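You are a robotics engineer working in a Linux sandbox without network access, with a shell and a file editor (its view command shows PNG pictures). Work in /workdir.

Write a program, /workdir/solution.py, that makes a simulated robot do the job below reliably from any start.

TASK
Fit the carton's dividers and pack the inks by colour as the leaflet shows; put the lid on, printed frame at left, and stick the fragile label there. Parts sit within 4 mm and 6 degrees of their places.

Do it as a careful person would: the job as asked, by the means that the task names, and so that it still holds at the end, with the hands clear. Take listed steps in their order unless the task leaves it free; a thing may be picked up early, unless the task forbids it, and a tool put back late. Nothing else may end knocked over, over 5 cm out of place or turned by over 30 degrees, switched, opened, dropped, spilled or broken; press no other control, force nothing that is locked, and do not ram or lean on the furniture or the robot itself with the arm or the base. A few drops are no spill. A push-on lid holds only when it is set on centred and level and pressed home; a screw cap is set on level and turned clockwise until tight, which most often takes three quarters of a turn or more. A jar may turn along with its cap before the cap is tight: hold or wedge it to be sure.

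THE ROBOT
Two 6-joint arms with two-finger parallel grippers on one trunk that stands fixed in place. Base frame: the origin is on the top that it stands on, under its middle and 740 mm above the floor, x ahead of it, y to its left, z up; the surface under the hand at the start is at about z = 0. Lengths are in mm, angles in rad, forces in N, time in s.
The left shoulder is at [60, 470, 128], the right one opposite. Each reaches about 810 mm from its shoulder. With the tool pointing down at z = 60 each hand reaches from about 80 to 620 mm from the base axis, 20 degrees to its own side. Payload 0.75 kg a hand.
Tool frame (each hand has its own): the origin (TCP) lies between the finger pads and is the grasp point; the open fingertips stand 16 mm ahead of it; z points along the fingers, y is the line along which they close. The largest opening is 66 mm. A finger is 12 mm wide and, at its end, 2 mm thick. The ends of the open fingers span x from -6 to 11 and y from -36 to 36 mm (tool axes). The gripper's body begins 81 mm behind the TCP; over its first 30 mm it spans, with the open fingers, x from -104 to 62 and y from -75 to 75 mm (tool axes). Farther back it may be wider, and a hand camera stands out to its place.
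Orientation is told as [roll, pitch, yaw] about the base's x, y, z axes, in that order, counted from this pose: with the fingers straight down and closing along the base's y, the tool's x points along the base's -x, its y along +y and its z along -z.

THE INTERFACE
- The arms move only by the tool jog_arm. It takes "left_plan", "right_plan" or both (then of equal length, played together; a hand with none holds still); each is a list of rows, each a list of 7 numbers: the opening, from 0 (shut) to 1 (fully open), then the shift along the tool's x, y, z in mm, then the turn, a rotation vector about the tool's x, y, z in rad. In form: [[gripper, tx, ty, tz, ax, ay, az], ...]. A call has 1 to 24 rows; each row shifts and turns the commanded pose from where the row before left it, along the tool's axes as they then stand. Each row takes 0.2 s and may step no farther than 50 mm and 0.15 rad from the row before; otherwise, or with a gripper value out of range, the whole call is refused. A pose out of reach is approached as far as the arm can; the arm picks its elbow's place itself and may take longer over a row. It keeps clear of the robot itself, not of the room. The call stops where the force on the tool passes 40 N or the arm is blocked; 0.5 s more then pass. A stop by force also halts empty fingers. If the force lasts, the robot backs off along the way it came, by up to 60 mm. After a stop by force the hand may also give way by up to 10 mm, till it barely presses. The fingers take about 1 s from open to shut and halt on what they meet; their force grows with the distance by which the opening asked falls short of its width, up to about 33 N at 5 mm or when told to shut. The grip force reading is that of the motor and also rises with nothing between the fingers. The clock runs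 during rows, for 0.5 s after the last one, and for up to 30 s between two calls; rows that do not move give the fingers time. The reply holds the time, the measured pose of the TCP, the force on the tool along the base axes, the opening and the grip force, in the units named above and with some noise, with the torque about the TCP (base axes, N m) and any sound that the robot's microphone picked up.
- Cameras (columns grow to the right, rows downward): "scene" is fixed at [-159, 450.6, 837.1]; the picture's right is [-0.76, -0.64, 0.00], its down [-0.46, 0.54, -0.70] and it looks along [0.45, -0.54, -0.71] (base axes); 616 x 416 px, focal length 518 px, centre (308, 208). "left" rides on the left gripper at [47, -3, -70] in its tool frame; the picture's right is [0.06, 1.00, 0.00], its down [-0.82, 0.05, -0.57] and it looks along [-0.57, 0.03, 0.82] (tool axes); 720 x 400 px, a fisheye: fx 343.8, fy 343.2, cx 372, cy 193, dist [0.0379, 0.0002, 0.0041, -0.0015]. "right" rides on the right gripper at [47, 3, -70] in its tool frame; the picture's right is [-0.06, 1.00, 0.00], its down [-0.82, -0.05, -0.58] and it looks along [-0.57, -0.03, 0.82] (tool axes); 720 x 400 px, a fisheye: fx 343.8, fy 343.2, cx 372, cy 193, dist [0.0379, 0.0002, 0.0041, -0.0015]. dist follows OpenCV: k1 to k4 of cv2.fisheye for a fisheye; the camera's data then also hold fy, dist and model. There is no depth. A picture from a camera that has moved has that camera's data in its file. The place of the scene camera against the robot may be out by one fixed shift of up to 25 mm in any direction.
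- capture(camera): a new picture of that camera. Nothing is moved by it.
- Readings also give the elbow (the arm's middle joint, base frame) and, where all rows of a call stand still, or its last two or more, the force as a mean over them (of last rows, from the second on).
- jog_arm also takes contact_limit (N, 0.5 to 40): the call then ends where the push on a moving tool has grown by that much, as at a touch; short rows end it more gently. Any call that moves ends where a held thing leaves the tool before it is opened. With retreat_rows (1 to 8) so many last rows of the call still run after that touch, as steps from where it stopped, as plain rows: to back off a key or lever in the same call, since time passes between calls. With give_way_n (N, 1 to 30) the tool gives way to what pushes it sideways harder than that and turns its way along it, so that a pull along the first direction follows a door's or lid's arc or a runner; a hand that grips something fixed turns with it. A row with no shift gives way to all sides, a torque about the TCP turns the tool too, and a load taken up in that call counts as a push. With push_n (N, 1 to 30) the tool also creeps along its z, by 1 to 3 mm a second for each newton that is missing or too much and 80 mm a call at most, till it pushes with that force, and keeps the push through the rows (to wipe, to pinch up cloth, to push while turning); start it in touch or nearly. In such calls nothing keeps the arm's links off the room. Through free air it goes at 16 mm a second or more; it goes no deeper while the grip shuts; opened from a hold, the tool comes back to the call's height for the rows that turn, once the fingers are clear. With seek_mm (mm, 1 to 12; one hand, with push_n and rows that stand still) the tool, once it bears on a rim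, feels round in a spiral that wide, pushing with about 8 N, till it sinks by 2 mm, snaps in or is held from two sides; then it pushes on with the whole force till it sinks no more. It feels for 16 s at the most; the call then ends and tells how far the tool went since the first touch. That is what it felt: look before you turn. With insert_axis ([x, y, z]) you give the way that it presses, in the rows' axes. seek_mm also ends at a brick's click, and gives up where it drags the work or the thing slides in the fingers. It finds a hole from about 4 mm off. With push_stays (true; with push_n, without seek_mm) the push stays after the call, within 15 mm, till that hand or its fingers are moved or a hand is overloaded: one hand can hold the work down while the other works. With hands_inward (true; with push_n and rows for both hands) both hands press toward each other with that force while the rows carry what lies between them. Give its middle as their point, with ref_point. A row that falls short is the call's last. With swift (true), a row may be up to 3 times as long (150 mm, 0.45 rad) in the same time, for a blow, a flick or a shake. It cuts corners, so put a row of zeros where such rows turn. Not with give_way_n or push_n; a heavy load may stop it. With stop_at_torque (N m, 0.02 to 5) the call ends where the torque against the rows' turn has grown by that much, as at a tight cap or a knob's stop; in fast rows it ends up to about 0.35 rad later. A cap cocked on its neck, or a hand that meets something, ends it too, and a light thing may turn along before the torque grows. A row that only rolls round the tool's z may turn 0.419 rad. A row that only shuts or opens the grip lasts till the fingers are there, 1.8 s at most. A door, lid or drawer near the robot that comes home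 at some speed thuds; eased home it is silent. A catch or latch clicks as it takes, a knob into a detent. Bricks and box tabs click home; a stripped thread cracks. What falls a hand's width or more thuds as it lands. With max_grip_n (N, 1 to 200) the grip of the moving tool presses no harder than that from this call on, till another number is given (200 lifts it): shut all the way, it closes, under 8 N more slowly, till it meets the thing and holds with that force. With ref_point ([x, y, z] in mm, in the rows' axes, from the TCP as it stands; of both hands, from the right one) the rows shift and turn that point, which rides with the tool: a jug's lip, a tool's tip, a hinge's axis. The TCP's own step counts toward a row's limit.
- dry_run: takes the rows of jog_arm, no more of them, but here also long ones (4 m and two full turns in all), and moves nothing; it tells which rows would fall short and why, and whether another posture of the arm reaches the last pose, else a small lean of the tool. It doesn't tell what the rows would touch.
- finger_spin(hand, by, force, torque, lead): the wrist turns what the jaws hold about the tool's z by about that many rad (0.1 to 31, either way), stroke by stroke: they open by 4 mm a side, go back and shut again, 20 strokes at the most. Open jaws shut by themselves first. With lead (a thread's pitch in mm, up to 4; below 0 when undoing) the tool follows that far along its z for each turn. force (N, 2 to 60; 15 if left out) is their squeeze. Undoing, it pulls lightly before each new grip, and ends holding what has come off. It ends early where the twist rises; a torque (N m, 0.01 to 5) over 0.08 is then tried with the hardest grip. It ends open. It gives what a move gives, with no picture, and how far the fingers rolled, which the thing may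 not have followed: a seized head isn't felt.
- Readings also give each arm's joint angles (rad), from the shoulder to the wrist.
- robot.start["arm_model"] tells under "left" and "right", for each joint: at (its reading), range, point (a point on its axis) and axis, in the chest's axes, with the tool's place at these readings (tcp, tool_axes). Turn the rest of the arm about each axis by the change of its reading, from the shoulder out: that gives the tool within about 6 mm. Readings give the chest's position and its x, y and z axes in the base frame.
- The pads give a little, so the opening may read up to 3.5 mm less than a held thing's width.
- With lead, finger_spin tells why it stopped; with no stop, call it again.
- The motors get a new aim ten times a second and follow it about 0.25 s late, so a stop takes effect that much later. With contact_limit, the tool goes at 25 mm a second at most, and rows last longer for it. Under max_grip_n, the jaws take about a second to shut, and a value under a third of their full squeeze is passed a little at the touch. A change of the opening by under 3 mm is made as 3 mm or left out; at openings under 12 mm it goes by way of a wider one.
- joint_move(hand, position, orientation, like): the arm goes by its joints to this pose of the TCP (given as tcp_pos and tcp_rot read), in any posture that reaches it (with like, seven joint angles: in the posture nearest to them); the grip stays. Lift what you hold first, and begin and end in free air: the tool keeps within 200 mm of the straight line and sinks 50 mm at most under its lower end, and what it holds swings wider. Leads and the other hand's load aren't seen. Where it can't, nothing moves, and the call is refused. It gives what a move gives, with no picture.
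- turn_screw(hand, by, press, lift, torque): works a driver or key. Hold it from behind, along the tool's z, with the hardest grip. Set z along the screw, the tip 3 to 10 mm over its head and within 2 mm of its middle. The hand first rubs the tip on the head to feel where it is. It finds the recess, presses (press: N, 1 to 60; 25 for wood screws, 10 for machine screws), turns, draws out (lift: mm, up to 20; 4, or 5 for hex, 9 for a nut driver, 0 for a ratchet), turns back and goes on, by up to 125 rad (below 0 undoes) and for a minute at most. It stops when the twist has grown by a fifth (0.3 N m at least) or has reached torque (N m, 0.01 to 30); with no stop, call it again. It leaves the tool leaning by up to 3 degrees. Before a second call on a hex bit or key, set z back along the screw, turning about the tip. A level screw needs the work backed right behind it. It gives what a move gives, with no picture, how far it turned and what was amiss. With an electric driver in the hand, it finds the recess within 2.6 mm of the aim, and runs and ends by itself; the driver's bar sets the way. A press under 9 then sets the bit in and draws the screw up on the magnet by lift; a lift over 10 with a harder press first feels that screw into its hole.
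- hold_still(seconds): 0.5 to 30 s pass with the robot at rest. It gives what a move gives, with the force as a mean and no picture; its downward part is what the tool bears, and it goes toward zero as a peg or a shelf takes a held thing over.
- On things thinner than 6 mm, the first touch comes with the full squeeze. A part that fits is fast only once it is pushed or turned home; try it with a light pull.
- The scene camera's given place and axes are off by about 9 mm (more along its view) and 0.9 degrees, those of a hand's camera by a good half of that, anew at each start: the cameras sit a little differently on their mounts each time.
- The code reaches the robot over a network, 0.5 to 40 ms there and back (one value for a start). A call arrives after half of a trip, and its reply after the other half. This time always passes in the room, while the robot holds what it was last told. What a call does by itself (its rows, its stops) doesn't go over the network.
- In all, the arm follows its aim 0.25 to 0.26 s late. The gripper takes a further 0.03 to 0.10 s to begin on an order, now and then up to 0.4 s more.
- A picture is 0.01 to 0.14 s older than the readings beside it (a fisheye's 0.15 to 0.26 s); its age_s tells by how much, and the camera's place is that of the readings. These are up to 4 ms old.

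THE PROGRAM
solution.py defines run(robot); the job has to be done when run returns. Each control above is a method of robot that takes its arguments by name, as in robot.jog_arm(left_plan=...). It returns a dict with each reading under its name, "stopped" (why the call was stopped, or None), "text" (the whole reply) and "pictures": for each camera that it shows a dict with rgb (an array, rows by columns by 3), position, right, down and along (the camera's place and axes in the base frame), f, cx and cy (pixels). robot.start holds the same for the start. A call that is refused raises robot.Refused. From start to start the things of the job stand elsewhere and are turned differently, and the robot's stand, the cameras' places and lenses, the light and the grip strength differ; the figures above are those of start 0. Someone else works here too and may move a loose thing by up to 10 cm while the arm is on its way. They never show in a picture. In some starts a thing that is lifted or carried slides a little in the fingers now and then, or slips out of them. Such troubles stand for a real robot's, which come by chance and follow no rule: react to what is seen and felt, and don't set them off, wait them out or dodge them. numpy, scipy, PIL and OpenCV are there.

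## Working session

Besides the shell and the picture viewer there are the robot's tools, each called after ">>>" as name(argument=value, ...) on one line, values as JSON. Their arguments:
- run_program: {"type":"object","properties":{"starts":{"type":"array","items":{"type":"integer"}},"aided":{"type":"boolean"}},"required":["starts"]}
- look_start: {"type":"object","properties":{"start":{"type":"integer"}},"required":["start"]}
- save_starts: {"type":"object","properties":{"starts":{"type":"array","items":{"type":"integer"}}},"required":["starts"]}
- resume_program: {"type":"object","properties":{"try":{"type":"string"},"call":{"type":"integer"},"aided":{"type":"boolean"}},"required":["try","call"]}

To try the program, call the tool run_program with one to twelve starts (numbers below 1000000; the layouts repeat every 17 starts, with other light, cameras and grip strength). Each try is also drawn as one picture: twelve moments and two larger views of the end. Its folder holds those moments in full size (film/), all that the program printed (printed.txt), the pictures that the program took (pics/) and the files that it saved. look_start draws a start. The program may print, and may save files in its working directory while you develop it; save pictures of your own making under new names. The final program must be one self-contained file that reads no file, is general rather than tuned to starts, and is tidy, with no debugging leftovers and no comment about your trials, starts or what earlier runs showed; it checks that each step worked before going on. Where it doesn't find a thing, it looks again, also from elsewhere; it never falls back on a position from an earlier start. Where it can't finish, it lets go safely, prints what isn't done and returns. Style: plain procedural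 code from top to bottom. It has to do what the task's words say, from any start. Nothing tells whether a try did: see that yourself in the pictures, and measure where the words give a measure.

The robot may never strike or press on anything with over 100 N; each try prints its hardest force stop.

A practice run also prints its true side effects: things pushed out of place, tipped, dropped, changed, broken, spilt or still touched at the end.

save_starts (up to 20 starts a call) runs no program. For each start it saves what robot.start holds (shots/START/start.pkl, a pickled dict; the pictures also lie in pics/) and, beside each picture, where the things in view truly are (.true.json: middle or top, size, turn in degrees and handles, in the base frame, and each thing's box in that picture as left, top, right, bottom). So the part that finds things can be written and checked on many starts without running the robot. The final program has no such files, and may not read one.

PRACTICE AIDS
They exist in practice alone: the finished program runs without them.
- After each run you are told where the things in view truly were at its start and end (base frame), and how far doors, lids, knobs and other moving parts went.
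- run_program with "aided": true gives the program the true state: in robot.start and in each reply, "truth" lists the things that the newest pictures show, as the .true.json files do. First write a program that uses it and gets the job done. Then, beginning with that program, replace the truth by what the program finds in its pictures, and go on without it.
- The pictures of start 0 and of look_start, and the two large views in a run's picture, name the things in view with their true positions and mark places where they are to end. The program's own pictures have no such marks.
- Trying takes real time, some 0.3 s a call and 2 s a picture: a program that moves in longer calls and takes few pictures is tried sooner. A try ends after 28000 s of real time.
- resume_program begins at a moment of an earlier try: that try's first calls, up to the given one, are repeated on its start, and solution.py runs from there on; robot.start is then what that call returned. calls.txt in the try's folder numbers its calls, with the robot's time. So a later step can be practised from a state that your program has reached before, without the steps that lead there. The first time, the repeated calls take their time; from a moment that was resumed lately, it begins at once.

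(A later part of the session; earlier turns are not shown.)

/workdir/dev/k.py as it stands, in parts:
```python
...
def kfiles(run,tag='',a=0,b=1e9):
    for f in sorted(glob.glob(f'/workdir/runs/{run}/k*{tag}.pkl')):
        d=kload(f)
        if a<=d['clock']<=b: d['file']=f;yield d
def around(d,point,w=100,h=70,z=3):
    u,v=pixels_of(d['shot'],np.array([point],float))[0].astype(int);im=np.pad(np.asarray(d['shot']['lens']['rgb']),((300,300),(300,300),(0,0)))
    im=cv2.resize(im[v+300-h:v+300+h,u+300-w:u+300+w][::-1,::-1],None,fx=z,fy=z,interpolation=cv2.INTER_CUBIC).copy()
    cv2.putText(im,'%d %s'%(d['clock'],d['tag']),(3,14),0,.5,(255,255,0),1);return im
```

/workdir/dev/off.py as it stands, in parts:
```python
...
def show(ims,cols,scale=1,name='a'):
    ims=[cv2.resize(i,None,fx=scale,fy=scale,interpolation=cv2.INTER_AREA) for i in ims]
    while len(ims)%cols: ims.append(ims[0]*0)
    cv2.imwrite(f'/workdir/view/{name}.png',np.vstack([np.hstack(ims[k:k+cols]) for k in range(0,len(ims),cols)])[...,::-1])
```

>>> run_program(starts=[0,1,2,3,4,6], aided=true)

```text
start 0: the program ran to its end; ended at 563 s after 309 calls; force stops 0; side effects: none; picture: runs/033_start0/film.png
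truly, at the start (base frame, mm): shallow carton middle [272.0, -87.0, 31.0], turned -169.0 degrees; long divider middle [372.0, 235.0, 29.0], turned -90.0 degrees; short divider middle [334.0, 235.0, 29.0], turned -90.0 degrees; short divider middle [296.0, 235.0, 29.0], turned -90.0 degrees; short divider middle [258.0, 235.0, 29.0], turned -90.0 degrees; red ink bottle middle [299.0, -437.0, 39.0], turned 81.0 degrees; yellow ink bottle middle [173.0, -299.0, 39.0], turned -73.0 degrees; green ink bottle middle [92.0, -43.0, 39.0], turned 1.0 degrees; blue ink bottle middle [489.0, -151.0, 39.0], turned -26.0 degrees; green ink bottle middle [281.0, -265.0, 39.0], turned 112.0 degrees; blue ink bottle middle [388.0, -255.0, 39.0], turned 129.0 degrees; red ink bottle middle [225.0, -364.0, 39.0], turned -95.0 degrees; yellow ink bottle middle [494.0, -350.0, 39.0], turned -168.0 degrees; carton lid middle [585.0, 292.0, 38.0], turned -162.0 degrees; fragile label middle [442.0, -12.0, 75.0], turned -86.0 degrees; corner post middle [515.0, 472.0, 50.0], turned -90.0 degrees
truly, at the end (base frame, mm): shallow carton middle [267.0, 52.0, 31.0], turned -90.0 degrees; long divider middle [266.0, 52.0, 30.0], turned -90.0 degrees; short divider middle [267.0, 7.0, 30.0], turned 0.0 degrees; short divider middle [267.0, 52.0, 30.0], turned 1.0 degrees; short divider middle [267.0, 96.0, 30.0], turned 0.0 degrees; red ink bottle middle [395.0, 43.0, 20.0], turned 115.0 degrees; yellow ink bottle middle [240.0, -91.0, 22.0], turned -1.0 degrees; green ink bottle middle [92.0, -43.0, 39.0], turned 1.0 degrees; blue ink bottle middle [494.0, -153.0, 39.0], turned -27.0 degrees; green ink bottle middle [281.0, -265.0, 39.0], turned 112.0 degrees; blue ink bottle middle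 [388.0, -255.0, 39.0], turned 129.0 degrees; red ink bottle middle [457.0, -161.0, 19.0], turned -179.0 degrees; yellow ink bottle middle [287.0, -17.0, 46.0], turned -142.0 degrees; carton lid middle [585.0, 292.0, 38.0], turned -162.0 degrees; fragile label middle [442.0, -12.0, 75.0], turned -86.0 degrees
Not done: inks, lid, label - no grip reaches the red ink

start 1: the program ran to its end; ended at 552 s after 304 calls; force stops 0; side effects: none; picture: runs/033_start1/film.png
truly, at the start (base frame, mm): shallow carton middle [291.0, -7.0, 31.0], turned 85.0 degrees; long divider middle [372.0, 235.0, 29.0], turned -90.0 degrees; short divider middle [334.0, 235.0, 29.0], turned -90.0 degrees; short divider middle [296.0, 235.0, 29.0], turned -90.0 degrees; short divider middle [258.0, 235.0, 29.0], turned -90.0 degrees; red ink bottle middle [402.0, -421.0, 39.0], turned -113.0 degrees; yellow ink bottle middle [274.0, -386.0, 39.0], turned 161.0 degrees; green ink bottle middle [151.0, -188.0, 39.0], turned 105.0 degrees; blue ink bottle middle [214.0, -279.0, 39.0], turned 89.0 degrees; green ink bottle middle [152.0, -29.0, 39.0], turned 0.0 degrees; blue ink bottle middle [185.0, -106.0, 39.0], turned 136.0 degrees; red ink bottle middle [280.0, -236.0, 39.0], turned 72.0 degrees; yellow ink bottle middle [485.0, -241.0, 39.0], turned 177.0 degrees; carton lid middle [515.0, 334.0, 38.0], turned 109.0 degrees; fragile label middle [434.0, 69.0, 75.0], turned -110.0 degrees; label feeder middle [477.0, 54.0, 38.0], turned -110.0 degrees
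truly, at the end (base frame, mm): shallow carton middle [280.0, -16.0, 31.0], turned -91.0 degrees; long divider middle [280.0, -17.0, 30.0], turned -91.0 degrees; short divider middle [280.0, -62.0, 30.0], turned -1.0 degrees; short divider middle [280.0, -17.0, 30.0], turned 0.0 degrees; short divider middle [281.0, 27.0, 30.0], turned 0.0 degrees; red ink bottle middle [402.0, -421.0, 39.0], turned -113.0 degrees; yellow ink bottle middle [274.0, -386.0, 39.0], turned 161.0 degrees; green ink bottle middle [151.0, -188.0, 39.0], turned 105.0 degrees; blue ink bottle middle [214.0, -279.0, 39.0], turned 89.0 degrees; green ink bottle middle [152.0, -29.0, 39.0], turned 0.0 degrees; blue ink bottle middle [185.0, -106.0, 39.0], turned 136.0 degrees; red ink bottle middle [280.0, -236.0, 39.0], turned 72.0 degrees; yellow ink bottle middle [285.0, -86.0, 71.0], turned -163.0 degrees; carton lid middle [515.0, 334.0, 38.0], turned 109.0 degrees; fragile label middle [434.0, 69.0, 75.0], turned -110.0 degrees; desk clock middle [295.0, 472.0, 38.0], turned -180.0 degrees
Not done: inks, lid, label - could not grip the yellow ink

start 2: the program ran to its end; ended at 474 s after 288 calls; force stops 0; side effects: none; picture: runs/033_start2/film.png
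truly, at the start (base frame, mm): shallow carton middle [307.0, -188.0, 31.0], turned -166.0 degrees; long divider middle [372.0, 135.0, 29.0], turned -90.0 degrees; short divider middle [334.0, 135.0, 29.0], turned -90.0 degrees; short divider middle [296.0, 135.0, 29.0], turned -90.0 degrees; short divider middle [258.0, 135.0, 29.0], turned -90.0 degrees; red ink bottle middle [287.0, -421.0, 39.0], turned -151.0 degrees; yellow ink bottle middle [245.0, -500.0, 39.0], turned -158.0 degrees; green ink bottle middle [358.0, -421.0, 39.0], turned -98.0 degrees; blue ink bottle middle [506.0, -436.0, 39.0], turned 61.0 degrees; green ink bottle middle [507.0, -238.0, 39.0], turned 24.0 degrees; blue ink bottle middle [324.0, -343.0, 39.0], turned 92.0 degrees; red ink bottle middle [129.0, -315.0, 39.0], turned -104.0 degrees; yellow ink bottle middle [148.0, -130.0, 39.0], turned 62.0 degrees; carton lid middle [586.0, 238.0, 38.0], turned -29.0 degrees; fragile label middle [448.0, -122.0, 75.0], turned -89.0 degrees; foam corner middle [415.0, 463.0, 15.0], turned -90.0 degrees
truly, at the end (base frame, mm): shallow carton middle [281.0, -38.0, 31.0], turned -86.0 degrees; long divider middle [282.0, -38.0, 30.0], turned -86.0 degrees; short divider middle [285.0, -83.0, 30.0], turned 10.0 degrees; short divider middle [282.0, -39.0, 30.0], turned 5.0 degrees; short divider middle [278.0, 7.0, 30.0], turned 4.0 degrees; red ink bottle middle [287.0, -421.0, 39.0], turned -151.0 degrees; yellow ink bottle middle [308.0, -102.0, 46.0], turned -103.0 degrees; green ink bottle middle [358.0, -421.0, 39.0], turned -98.0 degrees; blue ink bottle middle [506.0, -436.0, 39.0], turned 61.0 degrees; green ink bottle middle [507.0, -238.0, 39.0], turned 24.0 degrees; blue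 ink bottle middle [324.0, -343.0, 39.0], turned 92.0 degrees; red ink bottle middle [129.0, -315.0, 39.0], turned -104.0 degrees; yellow ink bottle middle [168.0, -156.0, 19.0], turned -36.0 degrees; carton lid middle [586.0, 238.0, 38.0], turned -29.0 degrees; fragile label middle [448.0, -122.0, 75.0], turned -89.0 degrees; desk clock middle [295.0, 372.0, 38.0], turned -180.0 degrees
Not done: inks, lid, label - could not grip the yellow ink

start 3: the program ran to its end; ended at 506 s after 287 calls; force stops 0; side effects: none; picture: runs/033_start3/film.png
truly, at the start (base frame, mm): shallow carton middle [293.0, -61.0, 31.0], turned -90.0 degrees; long divider middle [372.0, 185.0, 29.0], turned -90.0 degrees; short divider middle [334.0, 185.0, 29.0], turned -90.0 degrees; short divider middle [296.0, 185.0, 29.0], turned -90.0 degrees; short divider middle [258.0, 185.0, 29.0], turned -90.0 degrees; red ink bottle middle [491.0, -440.0, 39.0], turned 173.0 degrees; yellow ink bottle middle [263.0, -238.0, 39.0], turned -87.0 degrees; green ink bottle middle [133.0, 11.0, 39.0], turned 43.0 degrees; blue ink bottle middle [497.0, -251.0, 39.0], turned -14.0 degrees; green ink bottle middle [431.0, 12.0, 39.0], turned 167.0 degrees; blue ink bottle middle [127.0, -90.0, 39.0], turned 119.0 degrees; red ink bottle middle [270.0, -521.0, 39.0], turned -148.0 degrees; yellow ink bottle middle [333.0, -339.0, 39.0], turned -23.0 degrees; carton lid middle [555.0, 230.0, 38.0], turned -98.0 degrees; fragile label middle [444.0, -133.0, 75.0], turned -82.0 degrees; label feeder middle [489.0, -127.0, 38.0], turned -82.0 degrees
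truly, at the end (base frame, mm): shallow carton middle [270.0, -6.0, 31.0], turned -90.0 degrees; long divider middle [269.0, -5.0, 30.0], turned -90.0 degrees; short divider middle [270.0, -50.0, 30.0], turned 16.0 degrees; short divider middle [270.0, -5.0, 30.0], turned 0.0 degrees; short divider middle [270.0, 40.0, 30.0], turned 1.0 degrees; red ink bottle middle [491.0, -440.0, 39.0], turned 173.0 degrees; yellow ink bottle middle [291.0, -73.0, 46.0], turned -65.0 degrees; green ink bottle middle [133.0, 11.0, 39.0], turned 43.0 degrees; blue ink bottle middle [497.0, -251.0, 39.0], turned -14.0 degrees; green ink bottle middle [431.0, 12.0, 39.0], turned 167.0 degrees; blue ink bottle middle [127.0, -90.0, 39.0], turned 119.0 degrees; red ink bottle middle [401.0, -120.0, 19.0], turned 143.0 degrees; yellow ink bottle middle [333.0, -339.0, 39.0], turned -23.0 degrees; carton lid middle [555.0, 230.0, 38.0], turned -98.0 degrees; fragile label middle [444.0, -133.0, 75.0], turned -82.0 degrees; desk clock middle [295.0, 422.0, 38.0], turned -180.0 degrees
Not done: inks, lid, label - lost sight of the red ink

start 4: the program ran to its end; ended at 488 s after 301 calls; force stops 0; side effects: none; picture: runs/033_start4/film.png
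truly, at the start (base frame, mm): shallow carton middle [284.0, 28.0, 31.0], turned -165.0 degrees; long divider middle [372.0, 285.0, 29.0], turned -90.0 degrees; short divider middle [334.0, 285.0, 29.0], turned -90.0 degrees; short divider middle [296.0, 285.0, 29.0], turned -90.0 degrees; short divider middle [258.0, 285.0, 29.0], turned -90.0 degrees; red ink bottle middle [388.0, -250.0, 39.0], turned -117.0 degrees; yellow ink bottle middle [287.0, -162.0, 39.0], turned 123.0 degrees; green ink bottle middle [119.0, -17.0, 39.0], turned -29.0 degrees; blue ink bottle middle [450.0, -134.0, 39.0], turned 81.0 degrees; green ink bottle middle [477.0, 132.0, 39.0], turned -70.0 degrees; blue ink bottle middle [171.0, -109.0, 39.0], turned -1.0 degrees; red ink bottle middle [207.0, -271.0, 39.0], turned -163.0 degrees; yellow ink bottle middle [300.0, -368.0, 39.0], turned -92.0 degrees; carton lid middle [467.0, 335.0, 38.0], turned -91.0 degrees; fragile label middle [430.0, 12.0, 75.0], turned -92.0 degrees; label feeder middle [476.0, 10.0, 38.0], turned -92.0 degrees
truly, at the end (base frame, mm): shallow carton middle [268.0, -21.0, 31.0], turned -90.0 degrees; long divider middle [268.0, -21.0, 30.0], turned -90.0 degrees; short divider middle [268.0, -66.0, 30.0], turned 0.0 degrees; short divider middle [268.0, -21.0, 30.0], turned 1.0 degrees; short divider middle [267.0, 23.0, 30.0], turned 0.0 degrees; red ink bottle middle [349.0, -213.0, 19.0], turned -134.0 degrees; yellow ink bottle middle [300.0, -159.0, 19.0], turned 178.0 degrees; green ink bottle middle [119.0, -17.0, 39.0], turned -29.0 degrees; blue ink bottle middle [377.0, -30.0, 22.0], turned 66.0 degrees; green ink bottle middle [477.0, 132.0, 39.0], turned -70.0 degrees; blue ink bottle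 middle [159.0, -66.0, 19.0], turned -89.0 degrees; red ink bottle middle [68.0, -233.0, 19.0], turned 14.0 degrees; yellow ink bottle middle [427.0, -185.0, 19.0], turned 3.0 degrees; carton lid middle [467.0, 335.0, 38.0], turned -91.0 degrees; fragile label middle [430.0, 12.0, 75.0], turned -92.0 degrees; desk clock middle [295.0, 522.0, 38.0], turned -180.0 degrees
Not done: inks, lid, label - lost sight of the blue ink

start 6: the program ran to its end; ended at 421 s after 243 calls; force stops 0; side effects: none; picture: runs/033_start6/film.png
truly, at the start (base frame, mm): shallow carton middle [303.0, 29.0, 31.0], turned -89.0 degrees; long divider middle [372.0, 285.0, 29.0], turned -90.0 degrees; short divider middle [334.0, 285.0, 29.0], turned -90.0 degrees; short divider middle [296.0, 285.0, 29.0], turned -90.0 degrees; short divider middle [258.0, 285.0, 29.0], turned -90.0 degrees; red ink bottle middle [99.0, -68.0, 39.0], turned 129.0 degrees; yellow ink bottle middle [335.0, -409.0, 39.0], turned -72.0 degrees; green ink bottle middle [126.0, -341.0, 39.0], turned 16.0 degrees; blue ink bottle middle [155.0, -150.0, 39.0], turned 163.0 degrees; green ink bottle middle [290.0, -185.0, 39.0], turned 127.0 degrees; blue ink bottle middle [477.0, -235.0, 39.0], turned 21.0 degrees; red ink bottle middle [179.0, -89.0, 39.0], turned 7.0 degrees; yellow ink bottle middle [372.0, -201.0, 39.0], turned 105.0 degrees; carton lid middle [467.0, 273.0, 38.0], turned -87.0 degrees; fragile label middle [430.0, -6.0, 75.0], turned -86.0 degrees; label feeder middle [476.0, -2.0, 38.0], turned -86.0 degrees
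truly, at the end (base frame, mm): shallow carton middle [270.0, 58.0, 31.0], turned -91.0 degrees; long divider middle [270.0, 58.0, 30.0], turned -91.0 degrees; short divider middle [269.0, 12.0, 30.0], turned -1.0 degrees; short divider middle [270.0, 58.0, 30.0], turned -1.0 degrees; short divider middle [270.0, 103.0, 30.0], turned 0.0 degrees; red ink bottle middle [99.0, -68.0, 39.0], turned 129.0 degrees; yellow ink bottle middle [378.0, -78.0, 22.0], turned -94.0 degrees; green ink bottle middle [126.0, -341.0, 39.0], turned 16.0 degrees; blue ink bottle middle [154.0, -151.0, 39.0], turned 163.0 degrees; green ink bottle middle [290.0, -185.0, 39.0], turned 127.0 degrees; blue ink bottle middle [477.0, -235.0, 39.0], turned 21.0 degrees; red ink bottle middle [315.0, -86.0, 22.0], turned -179.0 degrees; yellow ink bottle middle [173.0, -97.0, 19.0], turned -158.0 degrees; carton lid middle [467.0, 273.0, 38.0], turned -87.0 degrees; fragile label middle [430.0, -6.0, 75.0], turned -86.0 degrees; desk clock middle [295.0, 522.0, 38.0], turned -180.0 degrees
Not done: inks, lid, label - lost sight of the red ink
```

```bash
cd /workdir; for s in 0 1 2; do echo "=== $s"; sed -n '/CHECK dividers/,$p' runs/033_start$s/log.txt | grep -v ' e0 \| T ' | cut -c1-170; done
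```

```text
=== 0
  312 CHECK dividers
  322       refresh carton 0.99 0.99 moved 0.9
  326       refresh yellow ink 0.97 0.97 moved 1.0
  328       hover yellow ink ('0.90 1.00', array([-0.4, -0.5,  0. ]))
  334 take yellow ink right mark 23 lean 0.0 22.7 [ 0.6 -0.8 -0.2]
  335 NOTE DROP yellow ink [67.5 22.5 95. ]
  340 SLIPPED yellow ink (array([293.6, -19. ,  98.2]), array([ 172.4, -300.4,    0. ]))
  342       refresh yellow ink 0.23 0.23 moved 3.7
  342       refresh yellow ink 0.04 0.89 moved 147.8
  347       refresh yellow ink 1.00 1.00 moved 1.2
  349       hover yellow ink ('1.00 1.00', array([0.7, 0.1, 0.1]))
  355 take yellow ink right mark 23 lean 0.0 22.1 [ 0.6 -0.6 -0.4]
  356 NOTE DROP yellow ink [67.5 22.5 95. ]
  361 SLIPPED yellow ink (array([293.5, -17.6,  96.4]), array([ 492.2, -356.5,    0. ]))
  363       refresh yellow ink 0.23 0.40 moved 55.8
  363       refresh yellow ink 0.15 0.15 moved 4.0
  366       refresh yellow ink 0.23 0.53 moved 51.3
  366       refresh yellow ink 0.09 0.09 moved 9.0
  370       refresh yellow ink 0.20 0.47 moved 118.9
  370       refresh yellow ink 0.15 0.26 moved 87.0
  376       refresh yellow ink 0.07 0.73 moved 50.9
  376       refresh yellow ink 0.28 0.28 moved 6.1
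  380       refresh yellow ink 0.10 0.40 moved 122.3
  380       refresh yellow ink 0.07 0.26 moved 84.7
  380 NOTE askew yellow ink fit 0.82 [277.2 -16.   69.7] tilt 69
  407 take yellow ink right mark 22 lean 0.8 21.6 [ 0.3 -0.8  0.7]
  420    lower end [0.1 0.3] height -0.0
  427       refresh yellow ink 1.00 1.00 moved 4.1
  429       hover yellow ink ('0.87 1.00', array([-0.5, -0.1,  0.1]))
  435 take yellow ink right mark 23 lean 0.0 22.1 [ 0.6  0.8 -0.2]
  443       refresh carton 0.99 0.99 moved 1.6
  443     over true-est [ 1.5 -1.1  1.2] yaw 0 tilt 1 | carton [-3.3  4.5  0.5]
  455    lower end [-0.4  1.1] height -0.8
  461       refresh carton 0.99 0.99 moved 1.3
  461       seated 0.96 [-0.2 -0.3 -0.3  0.1 -0.2  0. ]
  461     done true-est [-0.6 -0.9  0.5] yaw 0 tilt 0 | carton [-2.7  4.   0.5]
  465       refresh red ink 1.00 1.00 moved 0.7
  467       hover red ink ('1.00 1.00', array([0.2, 0.3, 0.1]))
  473 take red ink right mark 21 lean 0.2 22.4 [ 0.3  0.6 -0.4]
  474 NOTE DROP red ink [ 75.6  38.2 120.4]
  479 SLIPPED red ink (array([292.9,  29. ,  95.1]), array([ 223.7, -367.2,    0. ]))
  481       refresh red ink 0.27 0.27 moved 3.5
  481       refresh red ink 0.07 0.07 moved 5.6
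  484       refresh red ink 0.27 0.50 moved 239.4
  484       refresh red ink 0.13 0.31 moved 308.9
  487       refresh red ink 0.33 0.33 moved 8.9
  487       refresh red ink 0.19 0.19 moved 3.4
  490       refresh red ink 0.27 0.60 moved 246.3
  490       refresh red ink 0.11 0.85 moved 296.6
  495       refresh red ink 1.00 1.00 moved 0.5
  498       hover red ink ('1.00 1.00', array([0.2, 0.2, 0.1]))
  504 take red ink right mark 21 lean 0.2 22.1 [ 0.1  0.2 -1. ]
  505 NOTE DROP red ink [22.5 22.5 95. ]
  511 SLIPPED red ink (array([292.2,  24.3,  96.8]), array([ 297.2, -442.2,    0. ]))
  514       refresh red ink 0.20 0.33 moved 92.9
  514       refresh red ink 0.07 0.52 moved 112.4
  516       refresh red ink 0.30 0.60 moved 101.4
  516       refresh red ink 0.17 0.59 moved 112.6
  520       refresh red ink 0.50 0.50 moved 12.6
  520       refresh red ink 0.20 0.58 moved 109.5
  523       refresh red ink 0.30 0.53 moved 243.1
  523       refresh red ink 0.19 0.59 moved 113.0
  525       refresh red ink 0.13 0.62 moved 112.1
  525       refresh red ink 0.26 0.68 moved 112.2
  525 NOTE askew red ink fit 0.50 [396.7  37.9  17.4] tilt 103
  525 STUCK no grip reaches the red ink
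=== 1
  321 CHECK dividers
  328       refresh carton 1.00 1.00 moved 0.1
  332       refresh yellow ink 1.00 1.00 moved 0.1
  334       hover yellow ink ('1.00 1.00', array([-1.2, -0.4,  0.1]))
  340 take yellow ink right mark 23 lean 0.0 22.2 [0.9 0.7 0.8]
  341 NOTE DROP yellow ink [67.5 22.5 95. ]
  345 SLIPPED yellow ink (array([295. , -85.1,  99.3]), array([ 478.9, -244.1,    0. ]))
  347       refresh yellow ink 0.00 0.37 moved 46.6
  347       refresh yellow ink 0.15 0.15 moved 6.6
  349       refresh yellow ink 0.20 0.53 moved 45.2
  349       refresh yellow ink 0.26 0.26 moved 8.8
  354       refresh yellow ink 0.43 0.43 moved 8.9
  354       refresh yellow ink 0.17 0.41 moved 88.2
  360       refresh yellow ink 0.40 0.77 moved 45.4
  364       refresh yellow ink 0.47 0.47 moved 12.8
  364       refresh yellow ink 0.31 0.31 moved 12.5
  366       refresh yellow ink 0.53 0.53 moved 6.8
  366       refresh yellow ink 0.26 0.26 moved 4.6
  371       refresh yellow ink 0.20 0.50 moved 13.4
  371       refresh yellow ink 0.28 0.44 moved 122.2
  379       refresh yellow ink 0.73 0.73 moved 3.8
  383       hover yellow ink ('0.30 1.00', array([-3.5,  9.7,  0.6]))
  383 RETAKE yellow ink
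  386       refresh yellow ink 0.17 0.27 moved 18.8
  386       refresh yellow ink 0.15 0.15 moved 7.0
  388       refresh yellow ink 0.03 0.37 moved 17.4
  388       refresh yellow ink 0.09 0.44 moved 193.1
  393       refresh yellow ink 0.23 0.43 moved 17.1
  393       refresh yellow ink 0.46 0.46 moved 9.5
  400       refresh yellow ink 0.83 0.83 moved 4.6
  405       hover yellow ink ('0.20 1.00', array([-0.9,  0.9, -0.1]))
  405 RETAKE yellow ink
  412       refresh yellow ink 0.30 0.30 moved 13.5
  412       refresh yellow ink 0.20 0.20 moved 12.4
  415       refresh yellow ink 0.63 0.63 moved 5.6
  418       hover yellow ink ('0.33 1.00', array([-1.3,  0.1,  0. ]))
  418 RETAKE yellow ink
  421       refresh yellow ink 0.27 0.27 moved 10.4
  421       refresh yellow ink 0.28 0.28 moved 3.4
  424       refresh yellow ink 0.57 0.57 moved 0.2
  424       refresh yellow ink 0.24 0.24 moved 4.7
  427       refresh yellow ink 0.77 0.77 moved 4.2
  433       hover yellow ink ('0.20 1.00', array([-1.9, -0.9, -0.1]))
  433 RETAKE yellow ink
  441       refresh yellow ink 0.23 0.33 moved 14.8
  441       refresh yellow ink 0.17 0.17 moved 9.3
  443       refresh yellow ink 0.47 0.60 moved 14.7
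  443       refresh yellow ink 0.22 0.22 moved 12.8
  448       refresh yellow ink 0.33 0.47 moved 17.5
  448       refresh yellow ink 0.26 0.44 moved 111.2
  456       refresh yellow ink 0.73 0.73 moved 1.1
  462       hover yellow ink ('0.13 1.00', array([0.6, 2.8, 0. ]))
  462 RETAKE yellow ink
  465       refresh yellow ink 0.10 0.33 moved 18.1
  465       refresh yellow ink 0.04 0.17 moved 65.4
  468       refresh yellow ink 0.07 0.37 moved 16.8
  468       refresh yellow ink 0.15 0.15 moved 2.2
  471       refresh yellow ink 0.33 0.50 moved 16.4
  471       refresh yellow ink 0.31 0.46 moved 110.2
  478       refresh yellow ink 0.63 0.63 moved 3.7
  483       hover yellow ink ('0.17 1.00', array([-0.5, -1.6, -0. ]))
  483 RETAKE yellow ink
  486       refresh yellow ink 0.20 0.33 moved 15.5
  486       refresh yellow ink 0.02 0.20 moved 60.6
  488       refresh yellow ink 0.30 0.30 moved 11.3
  488       refresh yellow ink 0.07 0.07 moved 4.5
  492       refresh yellow ink 0.23 0.53 moved 16.1
  492       refresh yellow ink 0.43 0.52 moved 111.2
  499       refresh yellow ink 0.67 0.67 moved 0.6
  504       hover yellow ink ('0.13 1.00', array([-2.3,  0.5,  0. ]))
  504 RETAKE yellow ink
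  509       refresh yellow ink 0.03 0.27 moved 21.5
  509       refresh yellow ink 0.30 0.30 moved 5.3
  513       refresh yellow ink 0.30 0.47 moved 14.9
  513       refresh yellow ink 0.20 0.20 moved 10.8
  521       refresh yellow ink 0.57 0.57 moved 6.6
  521       refresh yellow ink 0.37 0.37 moved 11.2
  528       refresh yellow ink 0.23 0.57 moved 15.8
  528       refresh yellow ink 0.19 0.19 moved 8.0
  533       refresh yellow ink 0.67 0.67 moved 1.0
  541       hover yellow ink ('0.03 1.00', array([ 0., -0.,  0.]))
  541 RETAKE yellow ink
  541 STUCK could not grip the yellow ink
=== 2
  321 CHECK dividers
  329       refresh carton 1.00 1.00 moved 1.2
  332       refresh yellow ink 1.00 1.00 moved 1.0
  333       hover yellow ink ('1.00 1.00', array([-0.2,  0. ,  0. ]))
  339 take yellow ink right mark 23 lean 0.0 22.2 [ 0.5 -0.9 -0.7]
  340 NOTE DROP yellow ink [ 66.6 -39.9  96.8]
  344 SLIPPED yellow ink (array([ 305.8, -108.4,   99.4]), array([ 148.6, -132.5,    0. ]))
  346       refresh yellow ink 0.23 0.23 moved 3.4
  346       refresh yellow ink 0.02 0.16 moved 182.4
  348       refresh yellow ink 0.13 0.13 moved 1.9
  348       refresh yellow ink 0.13 0.13 moved 4.5
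  353       refresh yellow ink 0.17 0.17 moved 4.2
  353       refresh yellow ink 0.13 0.13 moved 0.6
  360       refresh yellow ink 0.27 0.47 moved 166.4
  360       refresh yellow ink 0.19 0.94 moved 222.7
  366       refresh yellow ink 0.97 0.97 moved 0.2
  368       hover yellow ink ('1.00 1.00', array([ 0.3, -0.1,  0.1]))
  373 take yellow ink right mark 23 lean 0.0 21.9 [-0.9 -0.2 -0.4]
  374 NOTE DROP yellow ink [67.5 22.5 95. ]
  381 SLIPPED yellow ink (array([ 302.6, -106.4,   99.6]), array([ 241.7, -504.3,    0. ]))
  383       refresh yellow ink 0.93 0.93 moved 11.3
  387       refresh yellow ink 0.63 0.63 moved 5.4
  389       hover yellow ink ('0.37 1.00', array([-1.4, -0.8, -0. ]))
  389 RETAKE yellow ink
  392       refresh yellow ink 0.80 0.80 moved 5.2
  394       hover yellow ink ('0.67 1.00', array([-2.1,  1. ,  0.1]))
  400 take yellow ink right mark 16 lean 0.0 32.4 [ 0.7  0.  -0.2]
  401 NOTE miss [ 0.7  0.  -0.2 -0.   0.   0. ]
  402 RETAKE yellow ink
  408       refresh yellow ink 1.00 1.00 moved 9.2
  410       hover yellow ink ('0.47 1.00', array([ 1.3,  1. , -0. ]))
  410 RETAKE yellow ink
  414       refresh yellow ink 0.97 0.97 moved 6.9
  416       hover yellow ink ('0.53 1.00', array([-0.7,  0.9, -0.2]))
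  416 RETAKE yellow ink
  423       refresh yellow ink 1.00 1.00 moved 9.2
  425       hover yellow ink ('0.40 1.00', array([ 0.5, -1.4,  0. ]))
  425 RETAKE yellow ink
  430       refresh yellow ink 1.00 1.00 moved 6.6
  432       hover yellow ink ('0.97 1.00', array([ 1.7, -0.7, -0.2]))
  437 take yellow ink right mark 16 lean 0.0 32.5 [ 0.2 -1.8  0. ]
  438 NOTE miss [ 0.2 -1.8  0.   0.   0.   0. ]
  440 RETAKE yellow ink
  450       refresh yellow ink 0.77 0.77 moved 6.9
  452       hover yellow ink ('0.47 1.00', array([-0.1,  1. , -0. ]))
  452 RETAKE yellow ink
  458       refresh yellow ink 0.97 0.97 moved 8.5
  460       hover yellow ink ('0.60 1.00', array([ 0. ,  0.9, -0. ]))
  466 take yellow ink right mark 14 lean 0.2 33.1 [ 0.6 -1.1 -0.5]
  467 NOTE miss [ 0.6 -1.1 -0.5  0.   0.  -0. ]
  468 RETAKE yellow ink
  468 STUCK could not grip the yellow ink
```

```bash
cd /workdir && for s in 3 4 6; do echo "=== $s"; sed -n '/CHECK dividers/,$p' runs/033_start$s/log.txt | grep -v ' e0 \| T \|hover\|lower\|true-est' | sed 's/  */ /g; s/refresh/rf/' | cut -c1-130; done; cat dev/k.py; cat dev/z8.py
```

```text
=== 3
 318 CHECK dividers
 328 rf carton 1.00 1.00 moved 0.3
 332 rf yellow ink 1.00 1.00 moved 0.4
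 339 take yellow ink right mark 23 lean 0.0 22.1 [ 1.7 -1.2 0.1]
 340 NOTE DROP yellow ink [67.5 22.5 95. ]
 343 SLIPPED yellow ink (array([286.2, -67.7, 98.2]), array([ 262.6, -235.7, 0. ]))
 345 rf yellow ink 0.20 0.30 moved 58.7
 345 rf yellow ink 0.20 0.42 moved 182.9
 348 rf yellow ink 0.27 0.53 moved 56.8
 348 rf yellow ink 0.26 0.26 moved 11.2
 353 rf yellow ink 0.43 0.57 moved 57.1
 353 rf yellow ink 0.15 0.37 moved 71.9
 358 rf yellow ink 0.57 0.57 moved 15.0
 358 rf yellow ink 0.28 0.28 moved 11.7
 364 rf yellow ink 0.30 0.50 moved 55.8
 364 rf yellow ink 0.26 0.26 moved 10.7
 364 NOTE askew yellow ink fit 0.84 [292.1 -53.3 67.1] tilt 63
 389 take yellow ink left mark 23 lean 0.8 21.9 [-0.6 0.7 -1.1]
 407 rf carton 1.00 1.00 moved 1.1
 410 rf yellow ink 1.00 1.00 moved 4.3
 418 take yellow ink left mark 19 lean 0.4 21.9 [-0.8 -1.3 1.5]
 433 rf carton 0.83 0.83 moved 0.7
 451 rf carton 0.97 0.97 moved 0.4
 451 seated 1.00 [ 0.5 0.2 1.4 -0.3 0.3 0. ]
 458 rf carton 0.99 0.99 moved 0.7
 464 rf red ink 1.00 1.00 moved 0.6
 471 take red ink right mark 23 lean 0.0 21.9 [ 0.3 1.7 -0.5]
 472 NOTE DROP red ink [ 46.2 43.1 100.5]
 479 SLIPPED red ink (array([287.5, -24.3, 94.9]), array([ 271. , -519.2, 0. ]))
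 481 rf red ink 0.27 0.27 moved 3.8
 481 rf red ink 0.24 0.24 moved 4.1
 483 rf red ink 0.30 0.30 moved 5.3
 483 rf red ink 0.19 0.34 moved 167.2
 488 rf red ink 0.30 0.30 moved 3.0
 488 rf red ink 0.19 0.33 moved 140.0
 493 rf red ink 0.47 0.47 moved 6.4
 493 rf red ink 0.26 0.26 moved 2.5
 497 rf red ink 0.37 0.37 moved 4.7
 497 rf red ink 0.22 0.22 moved 4.9
 497 NOTE askew red ink fit 0.20 [ 434.3 -148.3 84.2] tilt 68
 497 STUCK lost sight of the red ink
=== 4
 312 CHECK dividers
 320 rf carton 1.00 1.00 moved 1.1
 324 rf yellow ink 0.97 0.97 moved 1.1
 331 take yellow ink right mark 23 lean 0.0 22.4 [-0.3 -0.6 0.3]
 332 NOTE DROP yellow ink [67.5 22.5 95. ]
 336 SLIPPED yellow ink (array([287.8, -91. , 100.4]), array([ 297.9, -371.3, 0. ]))
 338 rf yellow ink 0.27 0.27 moved 1.4
 338 rf yellow ink 0.09 0.20 moved 166.3
 341 rf yellow ink 0.27 0.27 moved 3.6
 341 rf yellow ink 0.07 0.26 moved 116.4
 345 rf yellow ink 0.13 0.13 moved 3.5
 345 rf yellow ink 0.13 0.13 moved 4.1
 352 rf yellow ink 0.13 0.47 moved 136.0
 352 rf yellow ink 0.24 0.76 moved 210.7
 357 rf yellow ink 1.00 1.00 moved 6.7
 364 take yellow ink right mark 23 lean 0.0 22.0 [-0.4 -0.5 -0.3]
 365 NOTE DROP yellow ink [81.6 24.2 95.3]
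 368 SLIPPED yellow ink (array([289.5, -93.3, 99.8]), array([ 291.1, -161.9, 0. ]))
 370 rf yellow ink 0.27 0.37 moved 85.8
 370 rf yellow ink 0.04 0.96 moved 144.2
 374 rf red ink 0.50 0.50 moved 4.3
 374 rf red ink 0.15 0.24 moved 310.4
 376 rf red ink 0.43 0.43 moved 0.4
 376 rf red ink 0.17 0.31 moved 313.2
 381 rf red ink 1.00 1.00 moved 1.2
 391 take red ink right mark 24 lean 0.0 21.8 [ 0.3 0.5 -0.5]
 392 NOTE DROP red ink [46.1 42.8 96.1]
 394 STOP right stopped in row 7 (right hand): the held thing left the tool; the commanded pose is now the measured one
 394 SLIPPED red ink (array([ 375.5, -202.7, 100.5]), array([ 386.1, -254.4, 0. ]))
 397 rf red ink 0.07 0.07 moved 1.5
 397 rf red ink 0.20 0.98 moved 108.0
 400 rf red ink 1.00 1.00 moved 1.1
 407 take red ink right mark 24 lean 0.0 22.4 [-0.7 -0.3 0.3]
 408 NOTE DROP red ink [ 70.1 12.6 110. ]
 412 SLIPPED red ink (array([287.9, -47.7, 99. ]), array([ 205.9, -273.4, 0. ]))
 414 rf red ink 0.10 0.10 moved 0.6
 414 rf red ink 0.19 0.19 moved 2.4
 416 rf red ink 0.13 0.40 moved 136.3
 416 rf red ink 0.17 0.41 moved 141.1
 421 rf red ink 0.30 0.30 moved 3.8
 421 rf red ink 0.13 0.78 moved 313.4
 426 rf blue ink 1.00 1.00 moved 4.7
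 433 take blue ink right mark 22 lean 0.2 22.0 [ 1.6 -0.4 1.8]
 434 NOTE DROP blue ink [-22.5 22.5 95. ]
 437 SLIPPED blue ink (array([286.8, -0.9, 102.2]), array([ 452.5, -135.1, 0. ]))
 439 rf blue ink 0.17 0.17 moved 1.4
 439 rf blue ink 0.22 0.22 moved 1.2
 442 rf blue ink 0.17 0.47 moved 92.9
 442 rf blue ink 0.20 0.33 moved 116.9
 446 rf blue ink 0.27 0.50 moved 119.5
 446 rf blue ink 0.17 0.87 moved 110.3
 449 rf blue ink 1.00 1.00 moved 1.3
 456 take blue ink right mark 22 lean 0.2 22.0 [ 0.2 0. -0.1]
 457 NOTE DROP blue ink [ 24.3 -37.8 103.1]
 460 SLIPPED blue ink (array([287. , -2.8, 99.7]), array([ 169.6, -112.1, 0. ]))
 462 rf blue ink 0.10 0.10 moved 3.1
 462 rf blue ink 0.19 0.19 moved 1.1
 465 rf blue ink 0.00 0.40 moved 91.7
 465 rf blue ink 0.22 0.22 moved 2.4
 470 rf blue ink 0.03 0.37 moved 131.0
 470 rf blue ink 0.09 0.09 moved 1.1
 475 rf blue ink 0.00 0.00 moved 0.0
 475 rf blue ink 0.22 0.22 moved 2.1
 479 rf blue ink 0.33 0.33 moved 10.3
 479 rf blue ink 0.09 0.09 moved 1.7
 479 NOTE askew blue ink fit 0.16 [170.7 -67.8 29.2] tilt 137
 479 STUCK lost sight of the blue ink
=== 6
 318 CHECK dividers
 329 rf carton 0.99 0.99 moved 0.3
 332 rf yellow ink 1.00 1.00 moved 0.1
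 340 take yellow ink right mark 23 lean 0.0 22.2 [-0. 0.3 0.6]
 341 NOTE DROP yellow ink [81.6 34. 96.3]
 346 SLIPPED yellow ink (array([284. , -8.5, 100. ]), array([ 365.3, -202.6, 0. ]))
 348 rf yellow ink 0.10 0.10 moved 0.1
 348 rf yellow ink 0.13 0.93 moved 103.1
 353 rf yellow ink 1.00 1.00 moved 0.5
 362 take yellow ink right mark 23 lean 0.0 22.2 [ 0.2 -0.2 -0.6]
 363 NOTE DROP yellow ink [ 90.4 42.4 100.1]
 368 SLIPPED yellow ink (array([282.6, -9.3, 99.3]), array([ 327.7, -410.6, 0. ]))
 370 rf yellow ink 0.23 0.23 moved 6.5
 370 rf yellow ink 0.15 0.94 moved 114.2
 382 rf carton 1.00 1.00 moved 0.2
 386 rf red ink 1.00 1.00 moved 3.4
 394 take red ink left mark 22 lean 0.2 22.2 [ 0. -1.3 0.6]
 396 NOTE DROP red ink [ 76.6 -14.4 97.2]
 399 SLIPPED red ink (array([288.1, 32.3, 102.2]), array([168.3, -90.2, 0. ]))
 401 rf red ink 0.23 0.23 moved 3.6
 401 rf red ink 0.20 0.20 moved 11.5
 404 rf red ink 0.30 0.43 moved 116.8
 404 rf red ink 0.28 0.28 moved 4.0
 406 rf red ink 0.33 0.43 moved 121.1
 406 rf red ink 0.15 0.15 moved 6.3
 411 rf red ink 0.13 0.60 moved 113.1
 411 rf red ink 0.24 0.24 moved 6.7
 413 rf red ink 0.40 0.63 moved 110.8
 413 rf red ink 0.11 0.11 moved 6.3
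 413 NOTE askew red ink fit 0.34 [419.1 6.9 78.1] tilt 51
 413 STUCK lost sight of the red ink
__name__='x';exec(open('/workdir/dev/off.py').read())
for f in ('40_plan','50_do','60_label','95_dev'): exec(open(f'/workdir/src/{f}.py').read())
def kload(f):
    d=pickle.load(open(f,'rb'));arms.update(d['arms']);things[:]=d['things'];d['shot']=develop(d['shot']);return d
def kfiles(run,tag='',a=0,b=1e9):
    for f in sorted(glob.glob(f'/workdir/runs/{run}/k*{tag}.pkl')):
        d=kload(f)
        if a<=d['clock']<=b: d['file']=f;yield d
def around(d,point,w=100,h=70,z=3):
    u,v=pixels_of(d['shot'],np.array([point],float))[0].astype(int);im=np.pad(np.asarray(d['shot']['lens']['rgb']),((300,300),(300,300),(0,0)))
    im=cv2.resize(im[v+300-h:v+300+h,u+300-w:u+300+w][::-1,::-1],None,fx=z,fy=z,interpolation=cv2.INTER_CUBIC).copy()
    cv2.putText(im,'%d %s'%(d['clock'],d['tag']),(3,14),0,.5,(255,255,0),1);return im
exec(open('/workdir/dev/k.py').read())
def overlay(shots,thing,P):
    pts,nrm,w=skin(thing);ims=[]
    for sh in shots:
        im=np.asarray(sh['lens']['rgb']).copy();px=pixels_of(sh,carried(P,pts));f=(nrm@P[:3,:3].T)@(camera(sh)[:3,3]-P[:3,3])>0
        for u,k in zip(px[f],w[f,0]): cv2.circle(im,tuple(u.round().astype(int).tolist()),1,(255,0,255) if k else (0,255,255),-1)
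        u,v=px.mean(0).astype(int);r=130 if thing['kind']=='lid' else 65
        ims.append(cv2.resize(np.pad(im,((300,300),(300,300),(0,0)))[v+300-r:v+300+r,u+300-r:u+300+r][::-1,::-1],(260,260)))
    return ims
if len(sys.argv)<2:
  ims=[]
  for run,a,b in (('032_start45',400,420),('032_start41',670,690)):
    D=list(kfiles(run,'look',a,b));shots=[d['shot'] for d in D];d=D[-1]
    thing=[x for x in things if x['kind']==d['thing']['kind'] and np.allclose(x['pose'],d['thing']['pose'])][0]
    t=time.time();P,f=search_askew(shots,thing);print(time.time()-t,f,carried(P,UP*(37.5 if thing['kind']=='lid' else 39)),np.degrees(np.arccos(P[2,2])),np.degrees(heading(P)))
    ims+=overlay(shots,thing,P)
  show(ims,5)
```

```bash
cd /workdir && grep -H "SLIPPED" runs/0{17,18,19,24,31,32}_*/log.txt | sed 's/  */ /g; s/array//g; s#runs/##; s#/log.txt##' | cut -c1-150; ls runs | awk -F_ '{print $1}' | uniq -c | tr '\n' ' '; cat dev/off.py; cat dev/ed.py
```

```text
018_start30: 527 SLIPPED green ink
024_start19: 525 SLIPPED blue ink [ 494.3 -415. 102.5] [ 502.9 -443.4 0. ]
024_start28: 518 SLIPPED green ink [ 497.9 -246.4 100.3] [ 504.5 -262.5 0. ]
024_start32: 525 SLIPPED blue ink [ 438.9 -171.1 97.8] [ 440.6 -170.8 0. ]
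031_start35: 407 SLIPPED blue ink (([ 186.7, -100.8, 101.2]), ([ 179.4, -108.1, 0. ]))
031_start37: 382 SLIPPED red ink (([ 277.6, -516.3, 101.5]), ([ 272.4, -519.7, 0. ]))
031_start39: 480 SLIPPED green ink (([ 169.7, -289.3, 94.4]), ([ 173.9, -288.2, 0. ]))
031_start50: 263 SLIPPED long divider (([241.4, 39.9, 106.7]), ([322.6, 236.1, 6. ]))
032_start41: 669 SLIPPED lid (([255.9, -9.6, 101. ]), ([476.6, 379.8, 0. ]))
032_start44: 540 SLIPPED green ink (([ 508.2, -223.4, 95.6]), ([ 516.3, -226.9, 0. ]))
032_start45: 400 SLIPPED red ink (([291.2, 16.4, 103.4]), ([ 480.8, -178.3, 0. ]))
      1 002       1 003       1 004       1 005       3 006       1 007       2 008       8 009       3 010       6 011       3 012       1 013       1 014       1 015       1 016       2 017      10 018       1 019       1 020       1 021       2 022       1 023      12 024       1 025       1 026       1 027       1 028       6 029      12 030      12 031      12 032       6 033 import pickle,sys,time,glob
exec(''.join(open(f).read() for f in sorted(glob.glob('/workdir/src/[0-3]*.py'))))
np.set_printoptions(precision=2,suppress=True,linewidth=220)
def load(s):
    D=pickle.load(open(glob.glob(f'/workdir/runs/*_start{s}/data.pkl')[-1] if isinstance(s,str) else f'/workdir/runs/009_start{s}/data.pkl','rb'))
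    for h in SIDE: arms[h]=dict(errors=np.zeros(18),gain=np.ones(3,np.float32))
    for x in D['shots']: x['lens']=x.pop('pic')
    return D['shots'],D['truth']
def draw(shot,sightings,scale=2):
    im=cv2.resize(shot['image'].clip(0,255).astype(np.uint8),None,fx=scale,fy=scale,interpolation=cv2.INTER_CUBIC)
    for g in sightings:
        e,p,n,_=edge_pixels(shot,g['thing'],g['seen_as'])
        if len(e)<2: continue
        o,f=edge_offsets(shot,e,p,n,2)
        for u,k in zip(p,f&(abs(o)<1)): cv2.circle(im,tuple(((u+.5)*scale-.5).round().astype(int).tolist()),1,(255,0,255) if k else (0,255,255),-1)
    return im[::-1,::-1]
def show(ims,cols,scale=1,name='a'):
    ims=[cv2.resize(i,None,fx=scale,fy=scale,interpolation=cv2.INTER_AREA) for i in ims]
    while len(ims)%cols: ims.append(ims[0]*0)
    cv2.imwrite(f'/workdir/view/{name}.png',np.vstack([np.hstack(ims[k:k+cols]) for k in range(0,len(ims),cols)])[...,::-1])
def sub(f,a,b):
    f='/workdir/src/'+f;s=open(f).read(); assert s.count(a)==1,(f,a,s.count(a)); open(f,'w').write(s.replace(a,b))
def func(f,name,new):
    import re
    f='/workdir/src/'+f;s=open(f).read();a=s.index('def %s('%name);m=re.search(r'\n\n\n(?=\S)',s[a:]);b=a+m.start() if m else len(s.rstrip('\n'))
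    open(f,'w').write(s[:a]+new.strip('\n')+s[b:] if new else s[:a]+s[b:].lstrip('\n'))
```

```bash
cd /workdir && cat > dev/z9.py <<'E'
exec(open('/workdir/dev/k.py').read())
ims=[]
for s,a,b,p in ((0,512,526,(395,43,20)),(3,480,498,(401,-120,19)),(6,400,414,(315,-86,22)),(4,461,480,(159,-66,19)),(1,346,366,(285,-86,71))):
    D=list(kfiles('033_start%d'%s,'look',a,b))[:5]
    for d in D: ims.append(around(d,p,70,50,2))
    for k in range(5-len(D)): ims.append(ims[-1]*0)
show(ims,5)
E
python3 dev/z9.py
```

```text
(no output)
```

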